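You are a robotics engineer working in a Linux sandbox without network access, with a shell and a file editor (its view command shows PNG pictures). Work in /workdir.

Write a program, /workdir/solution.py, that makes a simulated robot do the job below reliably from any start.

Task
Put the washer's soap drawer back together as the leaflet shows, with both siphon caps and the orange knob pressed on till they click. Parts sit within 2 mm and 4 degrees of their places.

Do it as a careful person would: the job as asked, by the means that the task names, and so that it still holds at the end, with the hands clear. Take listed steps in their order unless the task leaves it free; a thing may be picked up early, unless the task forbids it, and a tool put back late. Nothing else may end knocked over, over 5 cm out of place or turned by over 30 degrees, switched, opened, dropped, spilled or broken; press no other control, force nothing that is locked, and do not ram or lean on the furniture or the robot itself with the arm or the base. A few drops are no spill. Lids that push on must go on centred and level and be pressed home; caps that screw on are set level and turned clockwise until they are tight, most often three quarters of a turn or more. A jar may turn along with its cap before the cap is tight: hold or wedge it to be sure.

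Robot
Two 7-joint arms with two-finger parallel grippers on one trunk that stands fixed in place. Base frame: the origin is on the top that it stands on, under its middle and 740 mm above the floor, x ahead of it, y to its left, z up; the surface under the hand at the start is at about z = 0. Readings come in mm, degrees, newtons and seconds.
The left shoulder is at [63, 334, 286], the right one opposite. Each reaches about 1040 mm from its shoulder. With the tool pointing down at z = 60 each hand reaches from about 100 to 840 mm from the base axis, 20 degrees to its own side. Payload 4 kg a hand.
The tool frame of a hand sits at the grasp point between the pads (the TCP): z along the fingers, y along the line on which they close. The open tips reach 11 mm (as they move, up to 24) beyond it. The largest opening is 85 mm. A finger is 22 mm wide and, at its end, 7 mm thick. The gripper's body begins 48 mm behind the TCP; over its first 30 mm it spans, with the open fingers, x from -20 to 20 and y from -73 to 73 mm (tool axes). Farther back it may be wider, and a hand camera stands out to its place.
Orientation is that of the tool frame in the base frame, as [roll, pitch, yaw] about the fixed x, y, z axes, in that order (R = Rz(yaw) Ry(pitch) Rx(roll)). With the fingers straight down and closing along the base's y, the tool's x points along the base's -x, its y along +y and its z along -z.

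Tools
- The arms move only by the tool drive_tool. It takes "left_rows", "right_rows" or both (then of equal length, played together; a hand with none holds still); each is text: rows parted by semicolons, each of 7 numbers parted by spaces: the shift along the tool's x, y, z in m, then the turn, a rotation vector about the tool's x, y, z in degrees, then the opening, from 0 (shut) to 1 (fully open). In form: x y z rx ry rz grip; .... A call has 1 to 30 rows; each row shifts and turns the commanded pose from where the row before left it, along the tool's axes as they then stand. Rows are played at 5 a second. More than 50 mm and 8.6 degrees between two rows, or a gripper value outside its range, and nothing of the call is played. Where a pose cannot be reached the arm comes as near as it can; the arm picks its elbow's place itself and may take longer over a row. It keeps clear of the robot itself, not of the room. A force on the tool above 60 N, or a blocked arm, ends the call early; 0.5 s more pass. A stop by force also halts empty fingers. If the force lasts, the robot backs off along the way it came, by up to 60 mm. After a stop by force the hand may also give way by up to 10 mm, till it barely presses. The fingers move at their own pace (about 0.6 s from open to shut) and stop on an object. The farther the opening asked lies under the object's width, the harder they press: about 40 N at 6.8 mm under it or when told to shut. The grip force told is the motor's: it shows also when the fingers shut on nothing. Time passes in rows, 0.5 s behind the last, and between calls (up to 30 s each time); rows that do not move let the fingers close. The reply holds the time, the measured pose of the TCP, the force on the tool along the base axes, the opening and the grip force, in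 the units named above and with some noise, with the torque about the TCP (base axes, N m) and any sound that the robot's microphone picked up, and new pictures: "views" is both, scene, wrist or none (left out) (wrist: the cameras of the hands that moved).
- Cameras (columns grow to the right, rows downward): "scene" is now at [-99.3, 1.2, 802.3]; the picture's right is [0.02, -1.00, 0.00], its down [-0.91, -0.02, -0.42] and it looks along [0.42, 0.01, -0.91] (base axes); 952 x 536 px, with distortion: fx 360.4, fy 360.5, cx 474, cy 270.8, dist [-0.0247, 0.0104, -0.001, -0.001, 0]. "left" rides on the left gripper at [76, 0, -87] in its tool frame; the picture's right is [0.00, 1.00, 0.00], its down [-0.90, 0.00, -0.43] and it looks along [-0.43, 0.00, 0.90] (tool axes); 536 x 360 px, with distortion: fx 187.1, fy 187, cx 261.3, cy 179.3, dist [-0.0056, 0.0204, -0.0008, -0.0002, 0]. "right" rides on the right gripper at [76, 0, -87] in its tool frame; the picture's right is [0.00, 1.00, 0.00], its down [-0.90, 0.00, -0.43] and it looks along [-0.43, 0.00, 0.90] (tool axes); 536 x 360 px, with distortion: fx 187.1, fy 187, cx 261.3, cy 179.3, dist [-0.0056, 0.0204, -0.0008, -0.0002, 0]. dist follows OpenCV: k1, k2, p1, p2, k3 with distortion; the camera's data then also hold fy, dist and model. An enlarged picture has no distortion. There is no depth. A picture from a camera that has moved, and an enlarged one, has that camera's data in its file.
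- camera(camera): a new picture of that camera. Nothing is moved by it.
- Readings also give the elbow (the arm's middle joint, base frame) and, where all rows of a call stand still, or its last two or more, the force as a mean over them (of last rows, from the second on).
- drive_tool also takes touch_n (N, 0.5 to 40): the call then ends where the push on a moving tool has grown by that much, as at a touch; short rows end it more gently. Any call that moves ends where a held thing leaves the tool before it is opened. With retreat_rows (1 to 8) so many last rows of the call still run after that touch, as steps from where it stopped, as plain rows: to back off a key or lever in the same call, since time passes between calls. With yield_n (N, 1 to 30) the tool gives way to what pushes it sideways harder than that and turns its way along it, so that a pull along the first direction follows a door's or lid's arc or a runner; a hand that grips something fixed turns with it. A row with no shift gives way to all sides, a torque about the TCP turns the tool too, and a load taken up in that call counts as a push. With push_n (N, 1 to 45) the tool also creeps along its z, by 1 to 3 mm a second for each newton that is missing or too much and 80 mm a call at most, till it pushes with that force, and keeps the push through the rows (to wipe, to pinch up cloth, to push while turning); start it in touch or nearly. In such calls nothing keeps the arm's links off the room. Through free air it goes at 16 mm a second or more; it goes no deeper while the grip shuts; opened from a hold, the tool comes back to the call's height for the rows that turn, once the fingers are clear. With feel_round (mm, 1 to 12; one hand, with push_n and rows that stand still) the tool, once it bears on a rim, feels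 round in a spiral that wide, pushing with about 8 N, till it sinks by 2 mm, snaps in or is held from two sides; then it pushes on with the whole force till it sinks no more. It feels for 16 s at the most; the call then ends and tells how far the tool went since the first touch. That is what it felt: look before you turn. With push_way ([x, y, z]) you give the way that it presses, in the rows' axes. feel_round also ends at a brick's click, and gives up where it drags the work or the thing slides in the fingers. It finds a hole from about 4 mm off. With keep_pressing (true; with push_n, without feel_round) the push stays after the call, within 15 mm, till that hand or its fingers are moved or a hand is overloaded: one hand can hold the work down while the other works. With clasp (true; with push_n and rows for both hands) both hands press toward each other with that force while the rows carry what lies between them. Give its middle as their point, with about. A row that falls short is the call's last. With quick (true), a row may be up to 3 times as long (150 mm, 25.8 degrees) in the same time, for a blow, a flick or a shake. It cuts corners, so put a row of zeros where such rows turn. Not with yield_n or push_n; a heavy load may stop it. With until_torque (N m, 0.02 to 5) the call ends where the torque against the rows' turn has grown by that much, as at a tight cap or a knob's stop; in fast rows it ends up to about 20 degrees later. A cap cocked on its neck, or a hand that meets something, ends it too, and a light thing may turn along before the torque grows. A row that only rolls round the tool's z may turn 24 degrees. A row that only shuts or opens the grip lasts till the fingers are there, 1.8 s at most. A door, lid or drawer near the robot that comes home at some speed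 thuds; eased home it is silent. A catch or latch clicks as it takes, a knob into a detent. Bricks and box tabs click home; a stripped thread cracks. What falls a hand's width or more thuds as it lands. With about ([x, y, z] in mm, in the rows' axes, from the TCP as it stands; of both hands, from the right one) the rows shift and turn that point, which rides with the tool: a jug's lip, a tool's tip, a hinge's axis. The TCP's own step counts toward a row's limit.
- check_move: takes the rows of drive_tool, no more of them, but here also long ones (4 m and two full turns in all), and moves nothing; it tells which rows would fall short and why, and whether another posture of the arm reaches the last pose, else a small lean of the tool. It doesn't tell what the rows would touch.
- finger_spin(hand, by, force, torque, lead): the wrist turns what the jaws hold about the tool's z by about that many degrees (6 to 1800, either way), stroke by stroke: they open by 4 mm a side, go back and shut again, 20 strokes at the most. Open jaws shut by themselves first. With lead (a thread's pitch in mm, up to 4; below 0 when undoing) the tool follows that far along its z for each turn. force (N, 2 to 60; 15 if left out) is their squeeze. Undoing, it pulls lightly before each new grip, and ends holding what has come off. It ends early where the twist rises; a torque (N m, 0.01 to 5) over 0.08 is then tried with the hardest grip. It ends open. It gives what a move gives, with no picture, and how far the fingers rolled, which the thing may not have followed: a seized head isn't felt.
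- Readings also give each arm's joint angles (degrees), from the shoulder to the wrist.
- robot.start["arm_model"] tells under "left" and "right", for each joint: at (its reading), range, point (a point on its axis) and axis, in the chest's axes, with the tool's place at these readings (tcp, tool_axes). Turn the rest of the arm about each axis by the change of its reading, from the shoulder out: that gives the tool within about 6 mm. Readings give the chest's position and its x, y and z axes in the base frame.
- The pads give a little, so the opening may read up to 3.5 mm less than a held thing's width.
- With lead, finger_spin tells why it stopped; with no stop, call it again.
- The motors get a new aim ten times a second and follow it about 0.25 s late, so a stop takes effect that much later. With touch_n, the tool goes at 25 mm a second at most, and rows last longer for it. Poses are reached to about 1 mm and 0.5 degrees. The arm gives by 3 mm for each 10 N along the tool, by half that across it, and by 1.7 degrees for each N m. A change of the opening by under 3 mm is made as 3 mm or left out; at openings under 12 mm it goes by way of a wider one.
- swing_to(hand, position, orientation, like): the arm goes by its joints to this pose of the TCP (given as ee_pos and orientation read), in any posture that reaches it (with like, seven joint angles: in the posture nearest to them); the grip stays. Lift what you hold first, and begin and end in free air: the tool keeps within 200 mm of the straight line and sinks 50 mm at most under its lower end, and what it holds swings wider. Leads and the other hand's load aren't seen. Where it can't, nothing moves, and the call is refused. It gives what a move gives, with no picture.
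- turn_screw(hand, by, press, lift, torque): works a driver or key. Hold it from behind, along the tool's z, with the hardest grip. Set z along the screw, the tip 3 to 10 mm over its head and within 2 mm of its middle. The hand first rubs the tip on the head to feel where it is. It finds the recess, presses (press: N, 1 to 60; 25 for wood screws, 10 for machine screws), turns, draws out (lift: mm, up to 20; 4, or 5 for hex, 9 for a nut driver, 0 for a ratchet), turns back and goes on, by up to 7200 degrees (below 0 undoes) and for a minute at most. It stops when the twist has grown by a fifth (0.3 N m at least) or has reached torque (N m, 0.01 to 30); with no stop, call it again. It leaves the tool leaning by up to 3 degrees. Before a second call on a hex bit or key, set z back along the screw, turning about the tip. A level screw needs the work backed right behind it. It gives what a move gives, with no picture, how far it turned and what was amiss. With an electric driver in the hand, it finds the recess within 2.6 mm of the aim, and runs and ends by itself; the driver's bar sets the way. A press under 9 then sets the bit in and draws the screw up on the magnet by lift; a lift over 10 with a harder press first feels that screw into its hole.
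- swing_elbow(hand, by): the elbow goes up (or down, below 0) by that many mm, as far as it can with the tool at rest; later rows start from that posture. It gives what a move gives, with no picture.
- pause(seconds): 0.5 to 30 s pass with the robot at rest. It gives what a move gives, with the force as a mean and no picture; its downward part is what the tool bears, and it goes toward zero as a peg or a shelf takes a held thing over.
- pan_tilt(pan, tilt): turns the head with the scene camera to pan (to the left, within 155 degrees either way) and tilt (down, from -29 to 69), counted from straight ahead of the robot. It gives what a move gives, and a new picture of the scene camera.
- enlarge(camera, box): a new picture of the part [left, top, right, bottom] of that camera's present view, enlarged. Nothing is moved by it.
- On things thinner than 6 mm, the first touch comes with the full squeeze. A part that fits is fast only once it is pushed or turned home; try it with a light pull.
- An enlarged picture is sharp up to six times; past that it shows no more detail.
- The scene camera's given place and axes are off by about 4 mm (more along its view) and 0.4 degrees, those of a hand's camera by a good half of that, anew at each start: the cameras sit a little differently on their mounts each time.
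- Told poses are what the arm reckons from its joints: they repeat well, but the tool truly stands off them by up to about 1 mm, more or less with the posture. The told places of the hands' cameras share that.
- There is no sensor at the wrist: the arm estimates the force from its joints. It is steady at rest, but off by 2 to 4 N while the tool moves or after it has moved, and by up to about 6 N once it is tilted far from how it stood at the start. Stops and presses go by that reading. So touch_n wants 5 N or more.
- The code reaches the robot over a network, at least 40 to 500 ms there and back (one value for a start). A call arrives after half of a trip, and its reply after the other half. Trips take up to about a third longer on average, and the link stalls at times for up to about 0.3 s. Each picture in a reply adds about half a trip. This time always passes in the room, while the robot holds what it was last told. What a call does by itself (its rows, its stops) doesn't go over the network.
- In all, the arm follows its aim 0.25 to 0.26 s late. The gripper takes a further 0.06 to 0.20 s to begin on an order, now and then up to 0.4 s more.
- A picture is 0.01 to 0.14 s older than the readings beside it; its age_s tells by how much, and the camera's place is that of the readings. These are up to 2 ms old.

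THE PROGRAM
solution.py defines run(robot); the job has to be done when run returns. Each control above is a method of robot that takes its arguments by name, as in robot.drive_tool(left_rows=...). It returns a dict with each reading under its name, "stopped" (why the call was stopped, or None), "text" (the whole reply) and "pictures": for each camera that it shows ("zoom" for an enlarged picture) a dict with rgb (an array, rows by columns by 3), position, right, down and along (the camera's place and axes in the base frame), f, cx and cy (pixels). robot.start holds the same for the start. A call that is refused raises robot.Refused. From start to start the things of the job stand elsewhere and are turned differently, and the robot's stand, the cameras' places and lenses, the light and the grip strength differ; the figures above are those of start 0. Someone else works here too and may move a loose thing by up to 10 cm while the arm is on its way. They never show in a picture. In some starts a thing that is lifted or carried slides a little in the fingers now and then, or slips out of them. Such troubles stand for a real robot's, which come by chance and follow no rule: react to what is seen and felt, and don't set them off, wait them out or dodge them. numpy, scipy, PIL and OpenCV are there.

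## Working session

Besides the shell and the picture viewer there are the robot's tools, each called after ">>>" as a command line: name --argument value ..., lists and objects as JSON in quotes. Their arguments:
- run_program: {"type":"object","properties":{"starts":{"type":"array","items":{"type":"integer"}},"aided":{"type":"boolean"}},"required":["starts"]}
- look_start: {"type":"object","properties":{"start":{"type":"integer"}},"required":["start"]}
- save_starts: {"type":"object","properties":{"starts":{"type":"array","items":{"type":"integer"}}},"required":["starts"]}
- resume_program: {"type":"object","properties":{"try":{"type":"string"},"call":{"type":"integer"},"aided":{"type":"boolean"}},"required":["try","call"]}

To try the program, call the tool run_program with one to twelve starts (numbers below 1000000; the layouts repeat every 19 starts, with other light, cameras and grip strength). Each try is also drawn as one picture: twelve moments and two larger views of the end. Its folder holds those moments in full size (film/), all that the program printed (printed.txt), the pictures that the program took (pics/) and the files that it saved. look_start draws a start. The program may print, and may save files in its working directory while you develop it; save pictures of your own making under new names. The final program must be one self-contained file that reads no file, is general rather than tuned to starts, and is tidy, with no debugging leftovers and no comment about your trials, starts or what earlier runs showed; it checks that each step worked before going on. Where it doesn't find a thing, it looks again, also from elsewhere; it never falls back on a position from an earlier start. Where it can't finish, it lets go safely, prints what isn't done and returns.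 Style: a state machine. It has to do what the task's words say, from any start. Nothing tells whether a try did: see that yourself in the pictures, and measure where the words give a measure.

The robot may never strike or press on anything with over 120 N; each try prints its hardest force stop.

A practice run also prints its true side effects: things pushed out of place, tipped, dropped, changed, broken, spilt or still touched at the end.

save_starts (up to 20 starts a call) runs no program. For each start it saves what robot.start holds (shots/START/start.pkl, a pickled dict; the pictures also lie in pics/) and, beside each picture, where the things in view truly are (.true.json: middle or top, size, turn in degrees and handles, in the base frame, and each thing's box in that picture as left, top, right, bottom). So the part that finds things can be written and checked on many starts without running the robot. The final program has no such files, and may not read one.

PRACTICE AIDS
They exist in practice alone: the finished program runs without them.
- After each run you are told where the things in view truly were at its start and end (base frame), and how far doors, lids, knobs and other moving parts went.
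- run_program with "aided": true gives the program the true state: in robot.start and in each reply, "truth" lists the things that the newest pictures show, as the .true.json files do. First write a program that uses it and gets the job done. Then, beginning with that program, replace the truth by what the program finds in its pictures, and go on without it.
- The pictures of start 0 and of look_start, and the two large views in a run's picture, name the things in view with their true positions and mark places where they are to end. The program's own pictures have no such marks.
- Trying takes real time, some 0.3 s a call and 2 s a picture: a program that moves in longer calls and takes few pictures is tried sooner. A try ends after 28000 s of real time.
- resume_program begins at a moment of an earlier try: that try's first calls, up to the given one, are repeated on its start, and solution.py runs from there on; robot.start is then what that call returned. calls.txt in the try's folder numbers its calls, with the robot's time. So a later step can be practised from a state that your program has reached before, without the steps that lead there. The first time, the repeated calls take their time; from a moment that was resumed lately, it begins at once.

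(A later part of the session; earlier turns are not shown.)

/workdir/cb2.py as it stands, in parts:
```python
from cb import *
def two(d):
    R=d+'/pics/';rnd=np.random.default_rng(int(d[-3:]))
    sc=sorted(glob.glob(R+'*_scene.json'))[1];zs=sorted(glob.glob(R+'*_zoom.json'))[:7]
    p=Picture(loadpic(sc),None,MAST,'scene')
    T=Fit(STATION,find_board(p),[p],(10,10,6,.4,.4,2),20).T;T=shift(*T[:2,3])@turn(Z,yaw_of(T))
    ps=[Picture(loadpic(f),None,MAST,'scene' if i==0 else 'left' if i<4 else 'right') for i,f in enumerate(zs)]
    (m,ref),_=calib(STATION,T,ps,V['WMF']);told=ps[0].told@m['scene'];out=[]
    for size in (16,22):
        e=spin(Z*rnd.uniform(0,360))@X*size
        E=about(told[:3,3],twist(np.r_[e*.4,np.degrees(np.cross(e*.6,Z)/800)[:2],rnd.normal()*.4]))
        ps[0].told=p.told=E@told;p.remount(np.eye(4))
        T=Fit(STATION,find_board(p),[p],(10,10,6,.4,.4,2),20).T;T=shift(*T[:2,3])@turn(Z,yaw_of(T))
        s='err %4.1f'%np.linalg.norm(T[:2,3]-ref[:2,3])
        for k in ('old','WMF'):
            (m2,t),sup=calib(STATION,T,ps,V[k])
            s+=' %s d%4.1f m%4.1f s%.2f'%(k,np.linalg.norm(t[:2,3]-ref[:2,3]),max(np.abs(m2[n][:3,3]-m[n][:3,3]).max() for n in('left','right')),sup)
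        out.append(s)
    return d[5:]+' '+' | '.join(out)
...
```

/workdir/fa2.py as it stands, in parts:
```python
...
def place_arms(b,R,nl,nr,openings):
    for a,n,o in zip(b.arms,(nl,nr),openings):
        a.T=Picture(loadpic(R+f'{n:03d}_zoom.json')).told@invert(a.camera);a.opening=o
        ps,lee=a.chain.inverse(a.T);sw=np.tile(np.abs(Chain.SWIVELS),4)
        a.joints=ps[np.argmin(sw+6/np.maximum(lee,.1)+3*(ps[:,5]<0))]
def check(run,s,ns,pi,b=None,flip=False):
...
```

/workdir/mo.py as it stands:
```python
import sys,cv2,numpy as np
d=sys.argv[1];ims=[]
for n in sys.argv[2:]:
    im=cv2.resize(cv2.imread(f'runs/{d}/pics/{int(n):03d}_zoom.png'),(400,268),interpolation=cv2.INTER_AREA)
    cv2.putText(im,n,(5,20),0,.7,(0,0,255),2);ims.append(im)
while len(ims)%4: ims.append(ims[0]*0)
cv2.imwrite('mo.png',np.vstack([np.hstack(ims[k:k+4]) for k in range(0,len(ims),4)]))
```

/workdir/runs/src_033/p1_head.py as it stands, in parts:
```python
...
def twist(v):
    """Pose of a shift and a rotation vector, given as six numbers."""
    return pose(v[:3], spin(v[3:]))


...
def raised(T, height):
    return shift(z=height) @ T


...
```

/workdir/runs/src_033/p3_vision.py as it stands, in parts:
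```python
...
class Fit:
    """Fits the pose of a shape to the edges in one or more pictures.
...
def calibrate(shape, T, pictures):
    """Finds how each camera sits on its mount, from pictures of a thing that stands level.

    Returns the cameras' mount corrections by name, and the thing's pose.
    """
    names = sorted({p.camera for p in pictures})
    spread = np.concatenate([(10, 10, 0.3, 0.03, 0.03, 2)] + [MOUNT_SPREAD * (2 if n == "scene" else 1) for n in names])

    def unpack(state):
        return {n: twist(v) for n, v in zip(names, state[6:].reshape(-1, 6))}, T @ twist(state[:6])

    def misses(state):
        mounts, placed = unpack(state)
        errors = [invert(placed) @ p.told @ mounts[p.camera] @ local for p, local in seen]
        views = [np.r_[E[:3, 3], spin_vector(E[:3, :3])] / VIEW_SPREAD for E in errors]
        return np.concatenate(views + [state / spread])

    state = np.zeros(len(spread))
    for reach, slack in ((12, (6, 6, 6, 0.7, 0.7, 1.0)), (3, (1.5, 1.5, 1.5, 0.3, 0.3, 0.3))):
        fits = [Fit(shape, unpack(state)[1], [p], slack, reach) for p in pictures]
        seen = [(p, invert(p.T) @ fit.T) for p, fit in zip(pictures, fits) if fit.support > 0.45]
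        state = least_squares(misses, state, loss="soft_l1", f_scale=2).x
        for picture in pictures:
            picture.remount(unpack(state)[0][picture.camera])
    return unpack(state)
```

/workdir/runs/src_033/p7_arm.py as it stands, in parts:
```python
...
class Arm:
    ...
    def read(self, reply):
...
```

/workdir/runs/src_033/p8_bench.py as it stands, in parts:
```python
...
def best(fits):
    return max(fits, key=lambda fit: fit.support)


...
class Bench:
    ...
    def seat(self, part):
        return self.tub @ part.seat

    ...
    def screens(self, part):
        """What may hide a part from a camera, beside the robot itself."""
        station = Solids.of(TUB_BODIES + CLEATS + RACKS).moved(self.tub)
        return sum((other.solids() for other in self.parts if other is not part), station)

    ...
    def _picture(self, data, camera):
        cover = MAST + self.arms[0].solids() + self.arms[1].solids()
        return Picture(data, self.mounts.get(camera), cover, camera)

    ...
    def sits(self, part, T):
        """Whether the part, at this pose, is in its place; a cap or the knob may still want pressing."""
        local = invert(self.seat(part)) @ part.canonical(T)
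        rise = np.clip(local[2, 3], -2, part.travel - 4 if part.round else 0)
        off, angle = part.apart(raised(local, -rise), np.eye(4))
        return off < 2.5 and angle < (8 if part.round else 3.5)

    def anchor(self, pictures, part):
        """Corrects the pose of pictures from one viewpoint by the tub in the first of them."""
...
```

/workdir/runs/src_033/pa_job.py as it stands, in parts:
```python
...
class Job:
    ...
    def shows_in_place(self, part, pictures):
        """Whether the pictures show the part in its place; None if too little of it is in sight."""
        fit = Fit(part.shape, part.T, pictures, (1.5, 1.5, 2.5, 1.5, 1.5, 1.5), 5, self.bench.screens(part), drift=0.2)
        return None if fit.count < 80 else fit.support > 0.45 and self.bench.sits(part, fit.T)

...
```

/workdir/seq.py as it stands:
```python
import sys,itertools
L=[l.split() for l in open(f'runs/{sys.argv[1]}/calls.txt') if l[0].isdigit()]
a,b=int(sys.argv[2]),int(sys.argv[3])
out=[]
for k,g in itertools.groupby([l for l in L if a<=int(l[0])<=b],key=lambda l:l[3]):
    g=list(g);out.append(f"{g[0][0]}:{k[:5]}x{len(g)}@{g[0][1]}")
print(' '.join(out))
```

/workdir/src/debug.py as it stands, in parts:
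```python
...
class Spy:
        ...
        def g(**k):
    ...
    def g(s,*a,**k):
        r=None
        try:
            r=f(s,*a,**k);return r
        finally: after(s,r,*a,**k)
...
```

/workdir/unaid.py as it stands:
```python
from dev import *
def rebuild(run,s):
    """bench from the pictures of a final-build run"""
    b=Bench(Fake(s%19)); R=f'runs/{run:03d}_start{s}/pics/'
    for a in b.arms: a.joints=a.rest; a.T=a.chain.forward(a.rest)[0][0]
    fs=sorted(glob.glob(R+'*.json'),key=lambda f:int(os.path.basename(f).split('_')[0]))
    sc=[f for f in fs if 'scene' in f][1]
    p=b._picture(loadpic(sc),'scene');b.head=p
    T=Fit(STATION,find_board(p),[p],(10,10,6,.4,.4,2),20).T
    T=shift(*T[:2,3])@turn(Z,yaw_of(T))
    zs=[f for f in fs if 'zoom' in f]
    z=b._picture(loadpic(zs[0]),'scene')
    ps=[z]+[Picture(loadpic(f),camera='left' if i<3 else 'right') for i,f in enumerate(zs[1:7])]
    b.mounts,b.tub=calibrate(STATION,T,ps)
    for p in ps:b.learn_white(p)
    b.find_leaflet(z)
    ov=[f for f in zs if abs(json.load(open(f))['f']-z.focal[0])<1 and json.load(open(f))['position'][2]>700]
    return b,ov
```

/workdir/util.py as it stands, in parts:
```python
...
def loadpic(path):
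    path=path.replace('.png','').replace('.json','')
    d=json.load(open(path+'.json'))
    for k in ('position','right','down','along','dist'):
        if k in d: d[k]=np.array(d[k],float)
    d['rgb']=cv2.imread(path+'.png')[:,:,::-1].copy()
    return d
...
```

```bash
cd /workdir && python3 - <<'EOF'
import re
s=open('cb2.py').read()
s=s.replace("for k in ('old','WMF'):","for k in ('G4','G5'):").replace("for size in (16,22):","for size in (0,22,28):")
s=s.replace("def two(d):","V['G4']=[(r,(r/2,r/2,1.5+r/10,*[.3+r/100]*2,.25+r/40)) for r in (30,15,7,3)]\nV['G5']=[(r,np.array([1.5,1.5,1.5,.3,.3,.3])*(r/3,r/3,1,1,1,1)) for r in (30,15,7,3)]\ndef two(d):")
open('cb3.py','w').write(s)
EOF
time python3 cb3.py
cat > fa7.py <<'EOF'
from fa2 import *
b=check(33,1003,range(450,456),5)
check(33,1003,range(474,480),5,b)
EOF
python3 fa7.py
```

```text
031_start406 err  3.0 G4 d 0.0 m 0.1 s0.68 G5 d 0.0 m 0.1 s0.68 | err 23.1 G4 d 0.1 m 0.1 s0.68 G5 d 0.1 m 0.2 s0.69 | err 27.4 G4 d 0.1 m 0.0 s0.69 G5 d 0.1 m 0.1 s0.68
031_start411 err  1.5 G4 d 0.0 m 0.1 s0.66 G5 d 0.0 m 0.1 s0.66 | err 22.6 G4 d 0.0 m 0.0 s0.67 G5 d 0.0 m 0.0 s0.67 | err 27.5 G4 d 0.1 m 0.1 s0.67 G5 d 0.1 m 0.1 s0.66
031_start427 err  7.9 G4 d 0.0 m 0.1 s0.72 G5 d 0.0 m 0.1 s0.73 | err 20.6 G4 d 0.1 m 0.1 s0.72 G5 d 0.1 m 0.1 s0.73 | err 25.7 G4 d 0.1 m 0.1 s0.72 G5 d 0.1 m 0.1 s0.72
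031_start435 err  1.8 G4 d 0.0 m 0.0 s0.76 G5 d 0.0 m 0.1 s0.76 | err 20.8 G4 d 0.1 m 0.1 s0.75 G5 d 0.1 m 0.1 s0.76 | err 27.9 G4 d 0.1 m 0.1 s0.76 G5 d 0.1 m 0.1 s0.75
031_start439 err  2.2 G4 d 0.0 m 0.1 s0.75 G5 d 0.0 m 0.1 s0.75 | err 20.9 G4 d 0.1 m 0.1 s0.75 G5 d 0.1 m 0.1 s0.75 | err 30.4 G4 d 0.1 m 0.1 s0.75 G5 d 0.1 m 0.1 s0.75
031_start458 err  4.7 G4 d 0.0 m 0.1 s0.71 G5 d 0.0 m 0.1 s0.70 | err 24.5 G4 d 0.1 m 0.1 s0.70 G5 d 0.1 m 0.1 s0.70 | err 27.8 G4 d 0.1 m 0.0 s0.70 G5 d 0.1 m 0.1 s0.69
031_start469 err  2.5 G4 d 0.1 m 0.1 s0.71 G5 d 0.0 m 0.1 s0.70 | err 25.4 G4 d 0.2 m 0.1 s0.72 G5 d 0.2 m 0.1 s0.70 | err 26.8 G4 d 0.1 m 0.1 s0.71 G5 d 0.1 m 0.1 s0.71
031_start472 err  2.4 G4 d 0.0 m 0.1 s0.67 G5 d 0.0 m 0.1 s0.67 | err 20.4 G4 d 0.1 m 0.1 s0.67 G5 d 0.1 m 0.1 s0.67 | err 28.0 G4 d 0.1 m 0.1 s0.66 G5 d 0.1 m 0.2 s0.67
031_start494 err  2.3 G4 d 0.0 m 0.1 s0.76 G5 d 0.0 m 0.1 s0.76 | err 26.7 G4 d 0.1 m 0.1 s0.76 G5 d 0.0 m 0.1 s0.76 | err 29.0 G4 d 0.1 m 0.1 s0.76 G5 d 0.1 m 0.1 s0.76
031_start507 err  4.1 G4 d 0.0 m 0.2 s0.70 G5 d 0.0 m 0.1 s0.71 | err 18.4 G4 d 0.1 m 0.1 s0.70 G5 d 0.1 m 0.1 s0.70 | err 29.2 G4 d 0.1 m 0.1 s0.70 G5 d 0.1 m 0.1 s0.71
031_start518 err  2.1 G4 d 0.0 m 0.1 s0.76 G5 d 0.0 m 0.0 s0.77 | err 20.4 G4 d 0.1 m 0.2 s0.76 G5 d 0.1 m 0.2 s0.77 | err 28.3 G4 d 0.1 m 0.1 s0.76 G5 d 0.1 m 0.1 s0.77
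031_start519 err  0.6 G4 d 0.0 m 0.0 s0.70 G5 d 0.0 m 0.0 s0.70 | err 21.9 G4 d 0.1 m 0.1 s0.71 G5 d 0.1 m 0.1 s0.71 | err 26.2 G4 d 0.1 m 0.1 s0.71 G5 d 0.1 m 0.1 s0.71
034_start1000 err  0.4 G4 d 0.1 m 0.1 s0.78 G5 d 0.1 m 0.1 s0.78 | err 22.1 G4 d 0.1 m 0.1 s0.78 G5 d 0.1 m 0.1 s0.77 | err 27.1 G4 d 0.2 m 0.1 s0.77 G5 d 0.2 m 0.1 s0.77
034_start1003 err  6.9 G4 d 0.0 m 0.2 s0.72 G5 d 0.0 m 0.2 s0.72 | err 23.7 G4 d 0.1 m 0.0 s0.72 G5 d 0.1 m 0.1 s0.71 | err 28.0 G4 d 0.1 m 0.1 s0.71 G5 d 0.1 m 0.1 s0.71
034_start1005 err  4.2 G4 d 0.0 m 0.1 s0.72 G5 d 0.0 m 0.1 s0.72 | err 22.0 G4 d 0.1 m 0.0 s0.73 G5 d 0.1 m 0.1 s0.73 | err 27.9 G4 d 0.1 m 0.1 s0.72 G5 d 0.1 m 0.1 s0.71
034_start1010 err  2.0 G4 d 0.0 m 0.0 s0.65 G5 d 0.0 m 0.1 s0.66 | err 21.5 G4 d 0.1 m 0.1 s0.65 G5 d 0.1 m 0.1 s0.65 | err 28.0 G4 d 0.1 m 0.1 s0.65 G5 d 0.1 m 0.1 s0.66
034_start1011 err  4.1 G4 d 0.0 m 0.0 s0.76 G5 d 0.0 m 0.0 s0.77 | err 22.9 G4 d 0.1 m 0.1 s0.77 G5 d 0.1 m 0.1 s0.76 | err 27.0 G4 d 0.1 m 0.1 s0.77 G5 d 0.1 m 0.1 s0.77
034_start1012 err  3.1 G4 d 0.1 m 0.1 s0.72 G5 d 0.1 m 0.1 s0.72 | err 23.9 G4 d 0.2 m 0.1 s0.71 G5 d 0.2 m 0.1 s0.72 | err 24.5 G4 d 0.2 m 0.2 s0.72 G5 d 0.2 m 0.2 s0.72
034_start1013 err  9.7 G4 d 0.0 m 0.1 s0.65 G5 d 0.0 m 0.1 s0.66 | err 22.2 G4 d 0.1 m 0.0 s0.65 G5 d 0.1 m 0.0 s0.65 | err 28.4 G4 d 0.1 m 0.1 s0.66 G5 d 0.1 m 0.1 s0.65
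034_start1014 err  3.0 G4 d 0.0 m 0.1 s0.76 G5 d 0.0 m 0.1 s0.76 | err 30.4 G4 d 0.1 m 0.1 s0.77 G5 d 0.1 m 0.1 s0.77 | err 25.5 G4 d 0.1 m 0.2 s0.76 G5 d 0.1 m 0.1 s0.77
034_start1015 err  2.6 G4 d 0.0 m 0.1 s0.78 G5 d 0.0 m 0.0 s0.78 | err 20.7 G4 d 0.1 m 0.1 s0.77 G5 d 0.1 m 0.1 s0.78 | err 29.7 G4 d 0.1 m 0.1 s0.78 G5 d 0.1 m 0.1 s0.78
034_start1016 err  1.5 G4 d 0.0 m 0.0 s0.69 G5 d 0.0 m 0.1 s0.69 | err 23.5 G4 d 0.1 m 0.1 s0.69 G5 d 0.1 m 0.1 s0.68 | err 28.7 G4 d 0.1 m 0.0 s0.70 G5 d 0.1 m 0.1 s0.69
034_start1017 err  1.0 G4 d 0.0 m 0.0 s0.73 G5 d 0.0 m 0.0 s0.74 | err 22.7 G4 d 0.1 m 0.1 s0.74 G5 d 0.1 m 0.1 s0.74 | err 28.2 G4 d 0.1 m 0.1 s0.74 G5 d 0.1 m 0.1 s0.74
034_start1018 err  3.5 G4 d 0.0 m 0.0 s0.74 G5 d 0.0 m 0.0 s0.74 | err 18.8 G4 d 0.1 m 0.0 s0.74 G5 d 0.1 m 0.1 s0.74 | err 27.8 G4 d 0.1 m 0.1 s0.74 G5 d 0.1 m 0.1 s0.74
tub [279.73  40.94  -0.07   0.01   0.01   0.06] {'left': array([ 0.66, -0.19, -1.21,  0.46, -0.04,  0.01]), 'right': array([-1.01,  1.91,  1.87, -0.39,  0.13,  0.11]), 'scene': array([-0.36,  2.27,  1.5 ,  0.06,  0.01,  0.22])}
  left anchor 0.83 n 533 [ 0.91 -0.1   0.31 -0.18 -0.    0.2 ]
  right anchor 0.92 n 818 [ 0.15 -0.43  0.02  0.02  0.09  0.07]
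  scene anchor 0.76 n 945 [ 0.36  0.15  0.2   0.07 -0.06  0.07]
  => ['left', 'right', 'scene'] sup 0.88 n 323 [0.29 0.62 0.73 0.1  0.54 0.18] True
  left anchor 0.89 n 925 [ 1.23  0.25 -1.55  0.08  0.04  0.04]
  right anchor 0.91 n 902 [ 0.01 -0.69 -0.   -0.07  0.01  0.12]
  scene anchor 0.82 n 896 [ 0.56  0.15  0.38  0.11 -0.29  0.05]
  => ['left', 'right', 'scene'] sup 0.95 n 318 [ 0.04  0.71  1.17 -0.2   0.72  0.14] True
real	4m38.151s
user	9m3.468s
sys	0m1.276s
```

```bash
cd /workdir && python3 - <<'EOF'
s=open('src/p3_vision.py').read()
old="""    for reach, slack in ((12, (6, 6, 6, 0.7, 0.7, 1.0)), (3, (1.5, 1.5, 1.5, 0.3, 0.3, 0.3))):
        fits = [Fit(shape, unpack(state)[1], [p], slack, reach) for p in pictures]
"""
new="""    for reach in (30, 15, 7, 3):
        fits = [Fit(shape, unpack(state)[1], [p], (reach / 2, reach / 2, 1.5, 0.3, 0.3, 0.3), reach) for p in pictures]
"""
assert old in s
open('src/p3_vision.py','w').write(s.replace(old,new))
EOF
cat > fa8.py <<'EOF'
from fa2 import *
import sys
def mc(run,s,ns,pi,N=14):
    b,_=rebuild(run,s);tub=b.tub;rnd=np.random.default_rng(1)
    R=f'runs/{run:03d}_start{s}/pics/'
    for k in range(N):
        b.tub=tub@twist(rnd.normal(size=6)*(.1,.1,.05,0,0,.02))
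        for i,p in enumerate(b.parts):
            p.placed=i<pi; p.T=b.seat(p) if i<=pi else None
        part=b.parts[pi]
        place_arms(b,R,ns[0],ns[2],(rnd.uniform(0,30),12))
        pics=[];an=[]
        for cam,(a,c) in zip(('left','right','scene'),zip(ns[::2],ns[1::2])):
            vs=[b._picture(loadpic(R+f'{n:03d}_zoom.json'),cam) for n in (a,c)]
            T0=vs[0].T;pics+=b.anchor(vs,part)[-1:];an.append(np.linalg.norm(vs[0].T[:3,3]-T0[:3,3]))
        f=Fit(part.shape,part.T,pics,(1.5,1.5,2.5,1.5,1.5,1.5),5,b.screens(part),drift=.2)
        print('  =>',len(pics),np.array(an),'sup %.2f n %d'%(f.support,f.count),f.change[:6],b.sits(part,f.T))
mc(33,1003,range(450,456),5)
mc(33,1000,range(536,542),5,6)
EOF
python3 fa8.py; python3 mo.py 033_start1003 434 435 436 437 438 439 450 451 452 453 454 455 464 467 469 473
```

```text
  => 3 [0.81 0.64 1.39] sup 0.86 n 326 [0.26 0.09 0.81 0.12 0.56 0.17] True
  => 3 [0.9  0.57 1.55] sup 0.71 n 331 [-0.23  1.12  2.53  0.09  0.49  0.17] False
  => 3 [1.03 0.7  1.4 ] sup 0.73 n 330 [-0.24  0.95  2.55  0.05  0.48  0.17] False
  => 3 [1.   0.71 1.46] sup 0.70 n 331 [-0.25  1.1   2.48 -0.    0.5   0.15] False
  => 3 [0.89 0.68 0.99] sup 0.72 n 331 [-0.24  1.11  2.48  0.1   0.48  0.17] False
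  => 3 [1.13 0.5  1.45] sup 0.72 n 332 [-0.22  0.93  2.51  0.08  0.5   0.17] False
  => 3 [1.02 0.55 1.25] sup 0.72 n 318 [ 0.12  1.12  2.55  0.06 -0.36  0.16] False
  => 3 [0.77 0.6  1.28] sup 0.90 n 324 [0.21 0.57 0.82 0.08 0.55 0.17] True
  => 3 [1.02 0.57 1.23] sup 0.77 n 321 [-0.11  1.4   3.18  0.2  -0.35  0.17] False
  => 3 [1.15 0.65 1.57] sup 0.79 n 333 [-0.45  1.31  3.28  0.19  0.47  0.19] False
  => 3 [0.88 0.52 1.15] sup 0.87 n 326 [0.28 0.17 0.77 0.13 0.53 0.18] True
  => 3 [1.11 0.65 1.52] sup 0.88 n 330 [ 0.29 -0.53  0.71  0.18  0.57  0.17] True
  => 3 [0.96 0.62 1.29] sup 0.86 n 326 [0.29 0.19 0.69 0.16 0.53 0.18] True
  => 3 [1.08 0.58 1.31] sup 0.86 n 326 [0.29 0.16 0.69 0.16 0.56 0.18] True
  => 3 [1.67 0.77 3.17] sup 0.86 n 304 [-0.01 -0.6   1.46  0.01  0.37  0.02] True
  => 3 [1.67 0.76 4.3 ] sup 0.85 n 304 [-0.06 -0.61  1.42  0.05  0.42  0.04] True
  => 3 [1.76 0.83 2.64] sup 0.86 n 304 [ 0.01 -0.62  1.47  0.01  0.35  0.01] True
  => 3 [1.71 0.74 5.24] sup 0.85 n 297 [ 0.22 -0.67  1.25  0.09 -0.3   0.02] True
  => 3 [1.72 0.82 4.72] sup 0.86 n 289 [ 0.28 -0.62  1.34  0.07 -0.36  0.04] True
  => 3 [1.63 0.82 4.95] sup 0.85 n 307 [-0.1  -0.62  1.32  0.1   0.43  0.05] True
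```

View /workdir/mo.png

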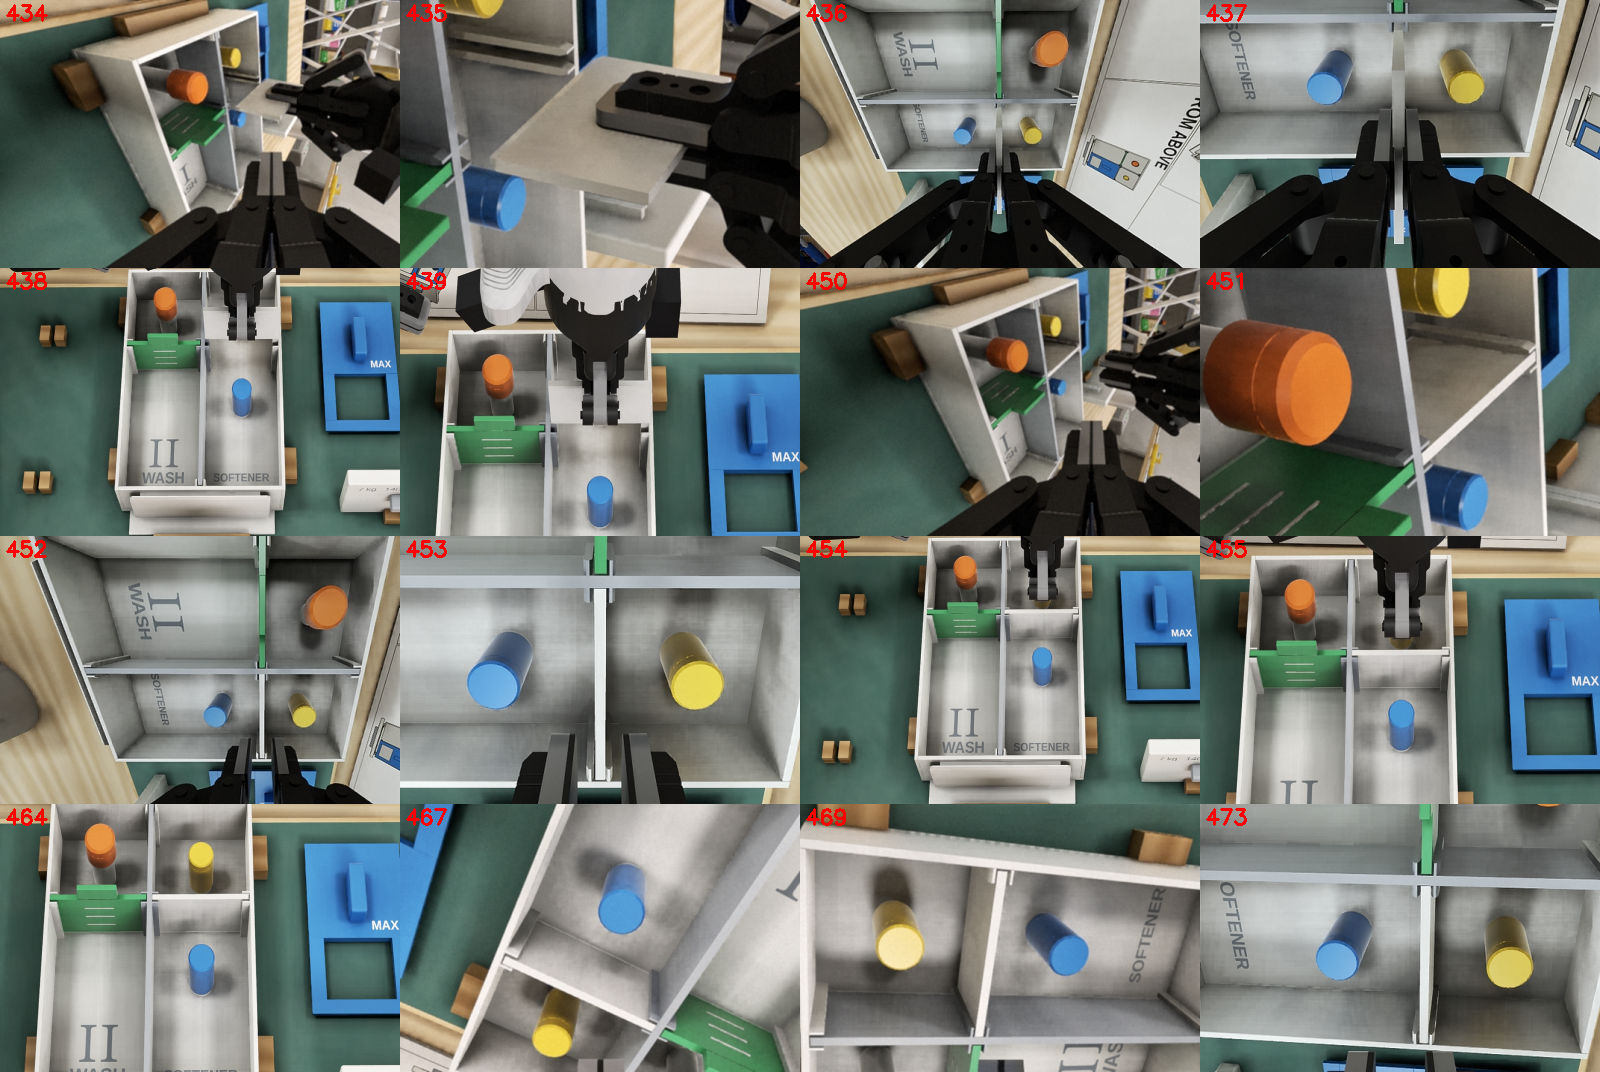

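```bash
cd /workdir && python3 - <<'EOF'
s=open('src/pa_job.py').read()
old="""        fit = Fit(part.shape, part.T, pictures, (1.5, 1.5, 2.5, 1.5, 1.5, 1.5), 5, self.bench.screens(part), drift=0.2)
"""
new="""        spread, screens = (1.5, 1.5, 2.5, 1.5, 1.5, 1.5), self.bench.screens(part)
        fit = best(Fit(part.shape, part.T, pictures, spread, reach, screens, drift=0.2) for reach in (5, 2))
"""
assert old in s
open('src/pa_job.py','w').write(s.replace(old,new))
s=open('fa8.py').read()
s=s.replace("f=Fit(part.shape,part.T,pics,(1.5,1.5,2.5,1.5,1.5,1.5),5,b.screens(part),drift=.2)","f=best(Fit(part.shape,part.T,pics,(1.5,1.5,2.5,1.5,1.5,1.5),r,b.screens(part),drift=.2) for r in (5,2))")
s=s.replace("b.sits(part,f.T))\n","""b.sits(part,f.T),end=' ')
        for dz in (-3,-5,-8):
            T=raised(part.T,dz);g=best(Fit(part.shape,T,pics,(1.5,1.5,2.5,1.5,1.5,1.5),r,b.screens(part),drift=.2) for r in (5,2))
            print('| %d: %.2f z%.1f'%(dz,g.support,g.change[2]),g.support>.45 and b.sits(part,raised(g.T,-dz)),end=' ')
        print()
""")
open('fa8.py','w').write(s)
EOF
python3 fa8.py; python3 seq.py 033_start1005 230 560;  ls runs/033_start1005/pics | grep zoom.json | tr '\n' ' ' | sed 's/_zoom.json//g' | cut -c350-1100
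```

```text
  => 3 [0.81 0.64 1.39] sup 0.86 n 326 [0.26 0.09 0.81 0.12 0.56 0.17] True | -3: 0.88 z3.8 False | -5: 0.87 z5.7 False | -8: 0.71 z3.5 False 
  => 3 [0.9  0.57 1.55] sup 0.88 n 326 [0.25 1.12 0.78 0.14 0.56 0.17] True | -3: 0.89 z3.8 False | -5: 0.88 z5.7 False | -8: 0.73 z3.5 False 
  => 3 [1.03 0.7  1.4 ] sup 0.85 n 326 [0.3  0.21 0.66 0.15 0.54 0.18] True | -3: 0.72 z5.4 False | -5: 0.89 z5.6 False | -8: 0.68 z3.4 False 
  => 3 [1.   0.71 1.46] sup 0.73 n 327 [-0.22  1.11  2.43  0.07  0.49  0.17] False | -3: 0.90 z3.6 False | -5: 0.90 z5.6 False | -8: 0.71 z3.4 False 
  => 3 [0.89 0.68 0.99] sup 0.72 n 331 [-0.24  1.11  2.48  0.1   0.48  0.17] False | -3: 0.87 z3.7 False | -5: 0.89 z5.7 False | -8: 0.69 z3.5 False 
  => 3 [1.13 0.5  1.45] sup 0.73 n 329 [-0.23  1.1   2.44  0.06  0.52  0.17] False | -3: 0.71 z5.5 False | -5: 0.89 z5.6 False | -8: 0.71 z3.4 False 
  => 3 [1.02 0.55 1.25] sup 0.89 n 326 [0.25 0.98 0.78 0.14 0.52 0.17] True | -3: 0.86 z3.8 False | -5: 0.86 z5.7 False | -8: 0.71 z3.5 False 
  => 3 [0.77 0.6  1.28] sup 0.90 n 324 [0.21 0.57 0.82 0.08 0.55 0.17] True | -3: 0.88 z3.8 False | -5: 0.88 z5.7 False | -8: 0.74 z3.5 False 
  => 3 [1.02 0.57 1.23] sup 0.78 n 321 [-0.12  1.4   3.18  0.2  -0.35  0.18] False | -3: 0.72 z-1.6 True | -5: 0.71 z0.4 True | -8: 0.72 z3.4 False 
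  => 3 [1.15 0.65 1.57] sup 0.90 n 326 [0.27 1.04 0.69 0.17 0.55 0.18] True | -3: 0.90 z3.6 False | -5: 0.88 z5.7 False | -8: 0.69 z3.4 False 
  => 3 [0.88 0.52 1.15] sup 0.88 n 326 [0.25 1.11 0.78 0.15 0.55 0.17] True | -3: 0.85 z3.8 False | -5: 0.71 z0.5 True | -8: 0.71 z3.5 False 
  => 3 [1.11 0.65 1.52] sup 0.88 n 326 [0.3  0.59 0.71 0.14 0.56 0.18] True | -3: 0.90 z3.7 False | -5: 0.73 z7.3 False | -8: 0.68 z3.4 False 
  => 3 [0.96 0.62 1.29] sup 0.86 n 326 [0.29 0.19 0.69 0.16 0.53 0.18] True | -3: 0.89 z3.7 False | -5: 0.90 z5.6 False | -8: 0.73 z3.4 False 
  => 3 [1.08 0.58 1.31] sup 0.86 n 312 [ 0.64  0.83  0.73  0.2  -0.28  0.16] True | -3: 0.90 z3.7 False | -5: 0.88 z5.7 False | -8: 0.70 z3.4 False 
  => 3 [1.67 0.77 3.17] sup 0.86 n 304 [-0.01 -0.6   1.46  0.01  0.37  0.02] True | -3: 0.93 z4.3 False | -5: 0.86 z6.4 False | -8: 0.54 z2.6 False 
  => 3 [1.67 0.76 4.3 ] sup 0.86 n 288 [ 0.29 -0.59  1.37  0.07 -0.38  0.06] True | -3: 0.85 z4.4 False | -5: 0.89 z6.3 False | -8: 0.56 z2.4 True 
  => 3 [1.76 0.83 2.64] sup 0.86 n 304 [ 0.01 -0.62  1.47  0.01  0.35  0.01] True | -3: 0.86 z4.4 False | -5: 0.93 z6.4 False | -8: 0.58 z2.8 False 
  => 3 [1.71 0.74 5.24] sup 0.87 n 297 [ 0.23 -0.66  1.26  0.09 -0.31  0.03] True | -3: 0.84 z4.2 False | -5: 0.86 z6.2 False | -8: 0.55 z2.1 True 
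  => 3 [1.72 0.82 4.72] sup 0.86 n 289 [ 0.28 -0.62  1.34  0.07 -0.36  0.04] True | -3: 0.85 z4.3 False | -5: 0.85 z6.3 False | -8: 0.54 z2.4 True 
  => 3 [1.63 0.82 4.95] sup 0.86 n 290 [ 0.25 -0.61  1.29  0.08 -0.36  0.04] True | -3: 0.85 z4.2 False | -5: 0.90 z6.2 False | -8: 0.54 z2.2 True 
230:drivex1@491.5 231:enlarx1@491.8 232:drivex6@493.0 238:swingx2@507.9 240:enlarx2@510.7 242:swingx2@519.8 244:enlarx1@522.7 245:swingx2@525.8 247:enlarx1@528.7 248:drivex1@546.7 249:swingx1@551.1 250:enlarx1@551.3 251:drivex1@554.2 252:enlarx1@554.5 253:drivex5@558.5 258:swingx2@569.4 260:enlarx2@572.3 262:swingx2@582.2 264:enlarx1@585.4 265:swingx1@590.4 266:enlarx1@590.6 267:drivex1@604.6 268:swingx1@607.6 269:enlarx2@607.9 271:swingx1@620.4 272:enlarx1@620.7 273:swingx3@625.9 276:enlarx1@631.5 277:drivex1@645.2 278:swingx6@647.9 284:enlarx1@661.0 285:drivex1@663.8 286:enlarx1@664.1 287:drivex6@665.3 293:swingx4@681.1 297:enlarx2@689.3 299:swingx2@699.4 301:enlarx1@703.0 302:swingx3@706.6 305:enlarx1@713.2 306:drivex1@725.8 307:swingx2@731.1 309:enlarx1@736.8 310:drivex1@739.5 311:enlarx1@739.8 312:drivex4@743.6 316:swingx2@753.0 318:drivex6@760.3 324:swingx1@777.0 325:enlarx2@777.3 327:swingx1@786.7 328:enlarx1@787.0 329:swingx2@791.4 331:enlarx1@795.6 332:drivex1@803.6 333:swingx1@809.5 334:enlarx1@809.8 335:drivex1@812.6 336:enlarx1@812.9 337:drivex4@816.8 341:swingx4@832.5 345:enlarx1@843.7 346:drivex1@845.5 347:swingx1@849.9 348:enlarx2@850.1 350:drivex1@853.4 351:enlarx1@853.6 352:drivex6@854.8 358:swingx3@869.3 361:drivex1@882.0 362:swingx2@885.2 364:drivex1@889.1 365:enlarx6@889.4 371:drivex6@894.0 377:enlarx6@899.2 383:drivex10@902.8 393:enlarx6@923.5 399:swingx3@929.9 402:enlarx3@936.1 405:swingx1@947.4 406:enlarx3@947.7 409:swingx2@954.5 411:enlarx3@958.5 414:drivex1@965.5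 415:swingx2@969.1 417:enlarx1@973.6 418:drivex1@976.4 419:enlarx1@976.7 420:drivex4@980.5 424:swingx2@989.7 426:enlarx1@993.3 427:drivex1@994.7 428:swingx1@999.9 429:enlarx2@1000.2 431:drivex1@1003.5 432:enlarx1@1003.7 433:drivex4@1007.7 437:swingx2@1015.8 439:drivex1@1024.0 440:swingx1@1027.6 441:drivex1@1028.6 442:enlarx3@1028.9 445:drivex9@1032.3 454:enlarx3@1042.3 457:drivex9@1044.6 466:enlarx3@1064.4 469:swingx2@1069.0 471:enlarx2@1073.2 473:swingx1@1081.4 474:enlarx1@1081.7 475:swingx3@1085.0 478:enlarx1@1091.1 479:drivex1@1093.8 480:swingx1@1097.4 481:enlarx1@1097.7 482:drivex1@1100.5 483:enlarx1@1100.7 484:drivex4@1104.5 488:swingx1@1113.2 489:drivex1@1115.2 490:swingx1@1118.7 491:drivex1@1119.7 492:enlarx6@1120.0 498:drivex4@1124.6 502:enlarx6@1127.8 508:drivex6@1131.4 514:enlarx6@1147.7 520:swingx2@1153.1 522:enlarx2@1157.4 524:swingx1@1163.0 525:enlarx1@1163.3 526:swingx3@1166.3 529:enlarx1@1172.3 530:drivex1@1175.2 531:swingx4@1178.2 535:enlarx1@1188.1 536:drivex1@1190.9 537:enlarx1@1191.2 538:drivex4@1195.1 542:swingx1@1204.5 543:drivex1@1206.5 544:swingx1@1210.6 545:drivex1@1211.6 546:enlarx6@1211.9 552:drivex2@1216.5 554:enlarx6@1217.8 560:drivex1@1227.3
81 285 288 292 294 302 303 307 309 312 313 316 320 329 331 343 344 347 351 356 358 373 374 376 379 383 385 395 398 399 402 416 417 418 419 420 421 429 430 431 432 433 434 445 446 447 448 449 450 454 455 456 459 460 461 464 465 466 470 472 479 483 484 486 496 497 498 508 509 510 521 522 523 526 527 529 533 536 538 548 549 550 551 552 553 558 559 560 561 562 563 570 571 572 573 574 575 578 579 581 586 592 594 603 604 605 606 607 608 611 612 613 614 615 616 623 624 625 626 627 628 632 633 636 639 642 644 656 657 658 659 660 661 664 665 666 667 668 669 680 681 682 683 684 685 690 691 693 697 703 705 714 715 716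 721 722 723 737 738 739 743 747 749 
```

```bash
cd /workdir && sed -i 's/for r in (5,2)/for r in (6,4,1)/g' fa8.py && python3 fa8.py; python3 mo.py 033_start1005 262 271 273 275 278 281 285 288 292 294 303 307 312 316 320 329 331 344 356 358
```

```text
  => 3 [0.81 0.64 1.39] sup 0.90 n 324 [0.23 1.   0.77 0.14 0.56 0.18] True | -3: 0.91 z3.8 False | -5: 0.89 z5.7 False | -8: 0.71 z3.5 False 
  => 3 [0.9  0.57 1.55] sup 0.89 n 326 [0.24 1.03 0.78 0.14 0.56 0.17] True | -3: 0.86 z3.8 False | -5: 0.89 z5.7 False | -8: 0.68 z3.5 False 
  => 3 [1.03 0.7  1.4 ] sup 0.90 n 324 [0.29 1.   0.65 0.16 0.54 0.18] True | -3: 0.89 z3.6 False | -5: 0.79 z8.1 False | -8: 0.72 z3.4 False 
  => 3 [1.   0.71 1.46] sup 0.91 n 323 [0.28 1.03 0.67 0.18 0.54 0.17] True | -3: 0.90 z3.6 False | -5: 0.89 z5.6 False | -8: 0.72 z3.4 False 
  => 3 [0.89 0.68 0.99] sup 0.90 n 325 [0.24 1.02 0.74 0.14 0.54 0.17] True | -3: 0.88 z3.7 False | -5: 0.89 z5.7 False | -8: 0.72 z3.5 False 
  => 3 [1.13 0.5  1.45] sup 0.90 n 324 [0.27 1.01 0.66 0.17 0.56 0.18] True | -3: 0.88 z3.6 False | -5: 0.73 z0.4 True | -8: 0.72 z3.4 False 
  => 3 [1.02 0.55 1.25] sup 0.89 n 325 [0.25 1.02 0.77 0.14 0.53 0.17] True | -3: 0.90 z3.8 False | -5: 0.89 z5.7 False | -8: 0.72 z3.5 False 
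  => 3 [0.77 0.6  1.28] sup 0.89 n 325 [0.23 1.02 0.79 0.14 0.55 0.16] True | -3: 0.88 z3.8 False | -5: 0.83 z5.7 False | -8: 0.72 z3.5 False 
  => 3 [1.02 0.57 1.23] sup 0.91 n 323 [0.25 1.   0.64 0.16 0.56 0.18] True | -3: 0.90 z3.6 False | -5: 0.87 z5.6 False | -8: 0.67 z3.4 False 
  => 3 [1.15 0.65 1.57] sup 0.90 n 324 [0.28 1.01 0.68 0.17 0.55 0.18] True | -3: 0.89 z3.6 False | -5: 0.86 z5.6 False | -8: 0.72 z3.4 False 
  => 3 [0.88 0.52 1.15] sup 0.89 n 326 [0.24 1.03 0.78 0.15 0.55 0.17] True | -3: 0.87 z3.8 False | -5: 0.89 z5.7 False | -8: 0.68 z3.5 False 
  => 3 [1.11 0.65 1.52] sup 0.91 n 324 [0.28 1.05 0.67 0.17 0.56 0.18] True | -3: 0.89 z3.7 False | -5: 0.91 z5.6 False | -8: 0.72 z3.4 False 
  => 3 [0.96 0.62 1.29] sup 0.91 n 323 [0.27 1.03 0.66 0.16 0.53 0.17] True | -3: 0.90 z3.7 False | -5: 0.86 z5.6 False | -8: 0.71 z3.4 False 
  => 3 [1.08 0.58 1.31] sup 0.91 n 322 [0.25 1.05 0.68 0.18 0.57 0.17] True | -3: 0.91 z3.7 False | -5: 0.90 z5.6 False | -8: 0.68 z3.4 False 
  => 3 [1.67 0.77 3.17] sup 0.92 n 294 [-0.03  0.54  1.43 -0.03  0.37  0.04] True | -3: 0.85 z4.4 False | -5: 0.86 z6.4 False | -8: 0.55 z2.6 False 
  => 3 [1.67 0.76 4.3 ] sup 0.90 n 297 [-0.09  0.56  1.38  0.02  0.44  0.07] True | -3: 0.85 z4.4 False | -5: 0.85 z6.3 False | -8: 0.56 z2.4 True 
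  => 3 [1.76 0.83 2.64] sup 0.91 n 295 [-0.01  0.57  1.45 -0.04  0.36  0.02] True | -3: 0.91 z4.4 False | -5: 0.91 z6.4 False | -8: 0.56 z2.8 False 
  => 3 [1.71 0.74 5.24] sup 0.92 n 288 [ 0.21  0.51  1.25  0.03 -0.31  0.03] True | -3: 0.93 z4.2 False | -5: 0.92 z6.2 False | -8: 0.54 z2.0 True 
  => 3 [1.72 0.82 4.72] sup 0.90 n 294 [-0.09  0.52  1.35  0.01  0.43  0.04] True | -3: 0.85 z4.3 False | -5: 0.85 z6.3 False | -8: 0.57 z2.5 False 
  => 3 [1.63 0.82 4.95] sup 0.92 n 285 [ 0.23  0.5   1.29 -0.   -0.34  0.  ] True | -3: 0.87 z4.3 False | -5: 0.85 z6.2 False | -8: 0.54 z2.2 True [ WARN:0@0.020] global loadsave.cpp:275 findDecoder imread_('runs/033_start1005/pics/273_zoom.png'): can't open/read file: check file path/integrity
Traceback (most recent call last):
  File "/workdir/mo.py", line 4, in <module>
    im=cv2.resize(cv2.imread(f'runs/{d}/pics/{int(n):03d}_zoom.png'),(400,268),interpolation=cv2.INTER_AREA)
cv2.error: OpenCV(4.12.0) /io/opencv/modules/imgproc/src/resize.cpp:4208: error: (-215:Assertion failed) !ssize.empty() in function 'resize'
```

```bash
cd /workdir && ls runs/033_start1005/pics | grep zoom.json | tr '\n' ' ' | sed 's/_zoom.json//g' | cut -c250-400
```

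```text
09 210 211 212 213 214 227 228 229 230 231 232 236 237 240 245 248 250 258 259 262 265 269 271 280 281 285 288 292 294 302 303 307 309 312 313 316 320 
```

```bash
cd /workdir && sed -i 's/for reach in (5, 2))/for reach in (6, 4, 1))/' src/pa_job.py && python3 mo.py 033_start1005 259 262 265 269 271 281 285 288 292 294 303 307 309 313 316 320 329 331 344 347 351 356 358 374
```

```text
(no output)
```

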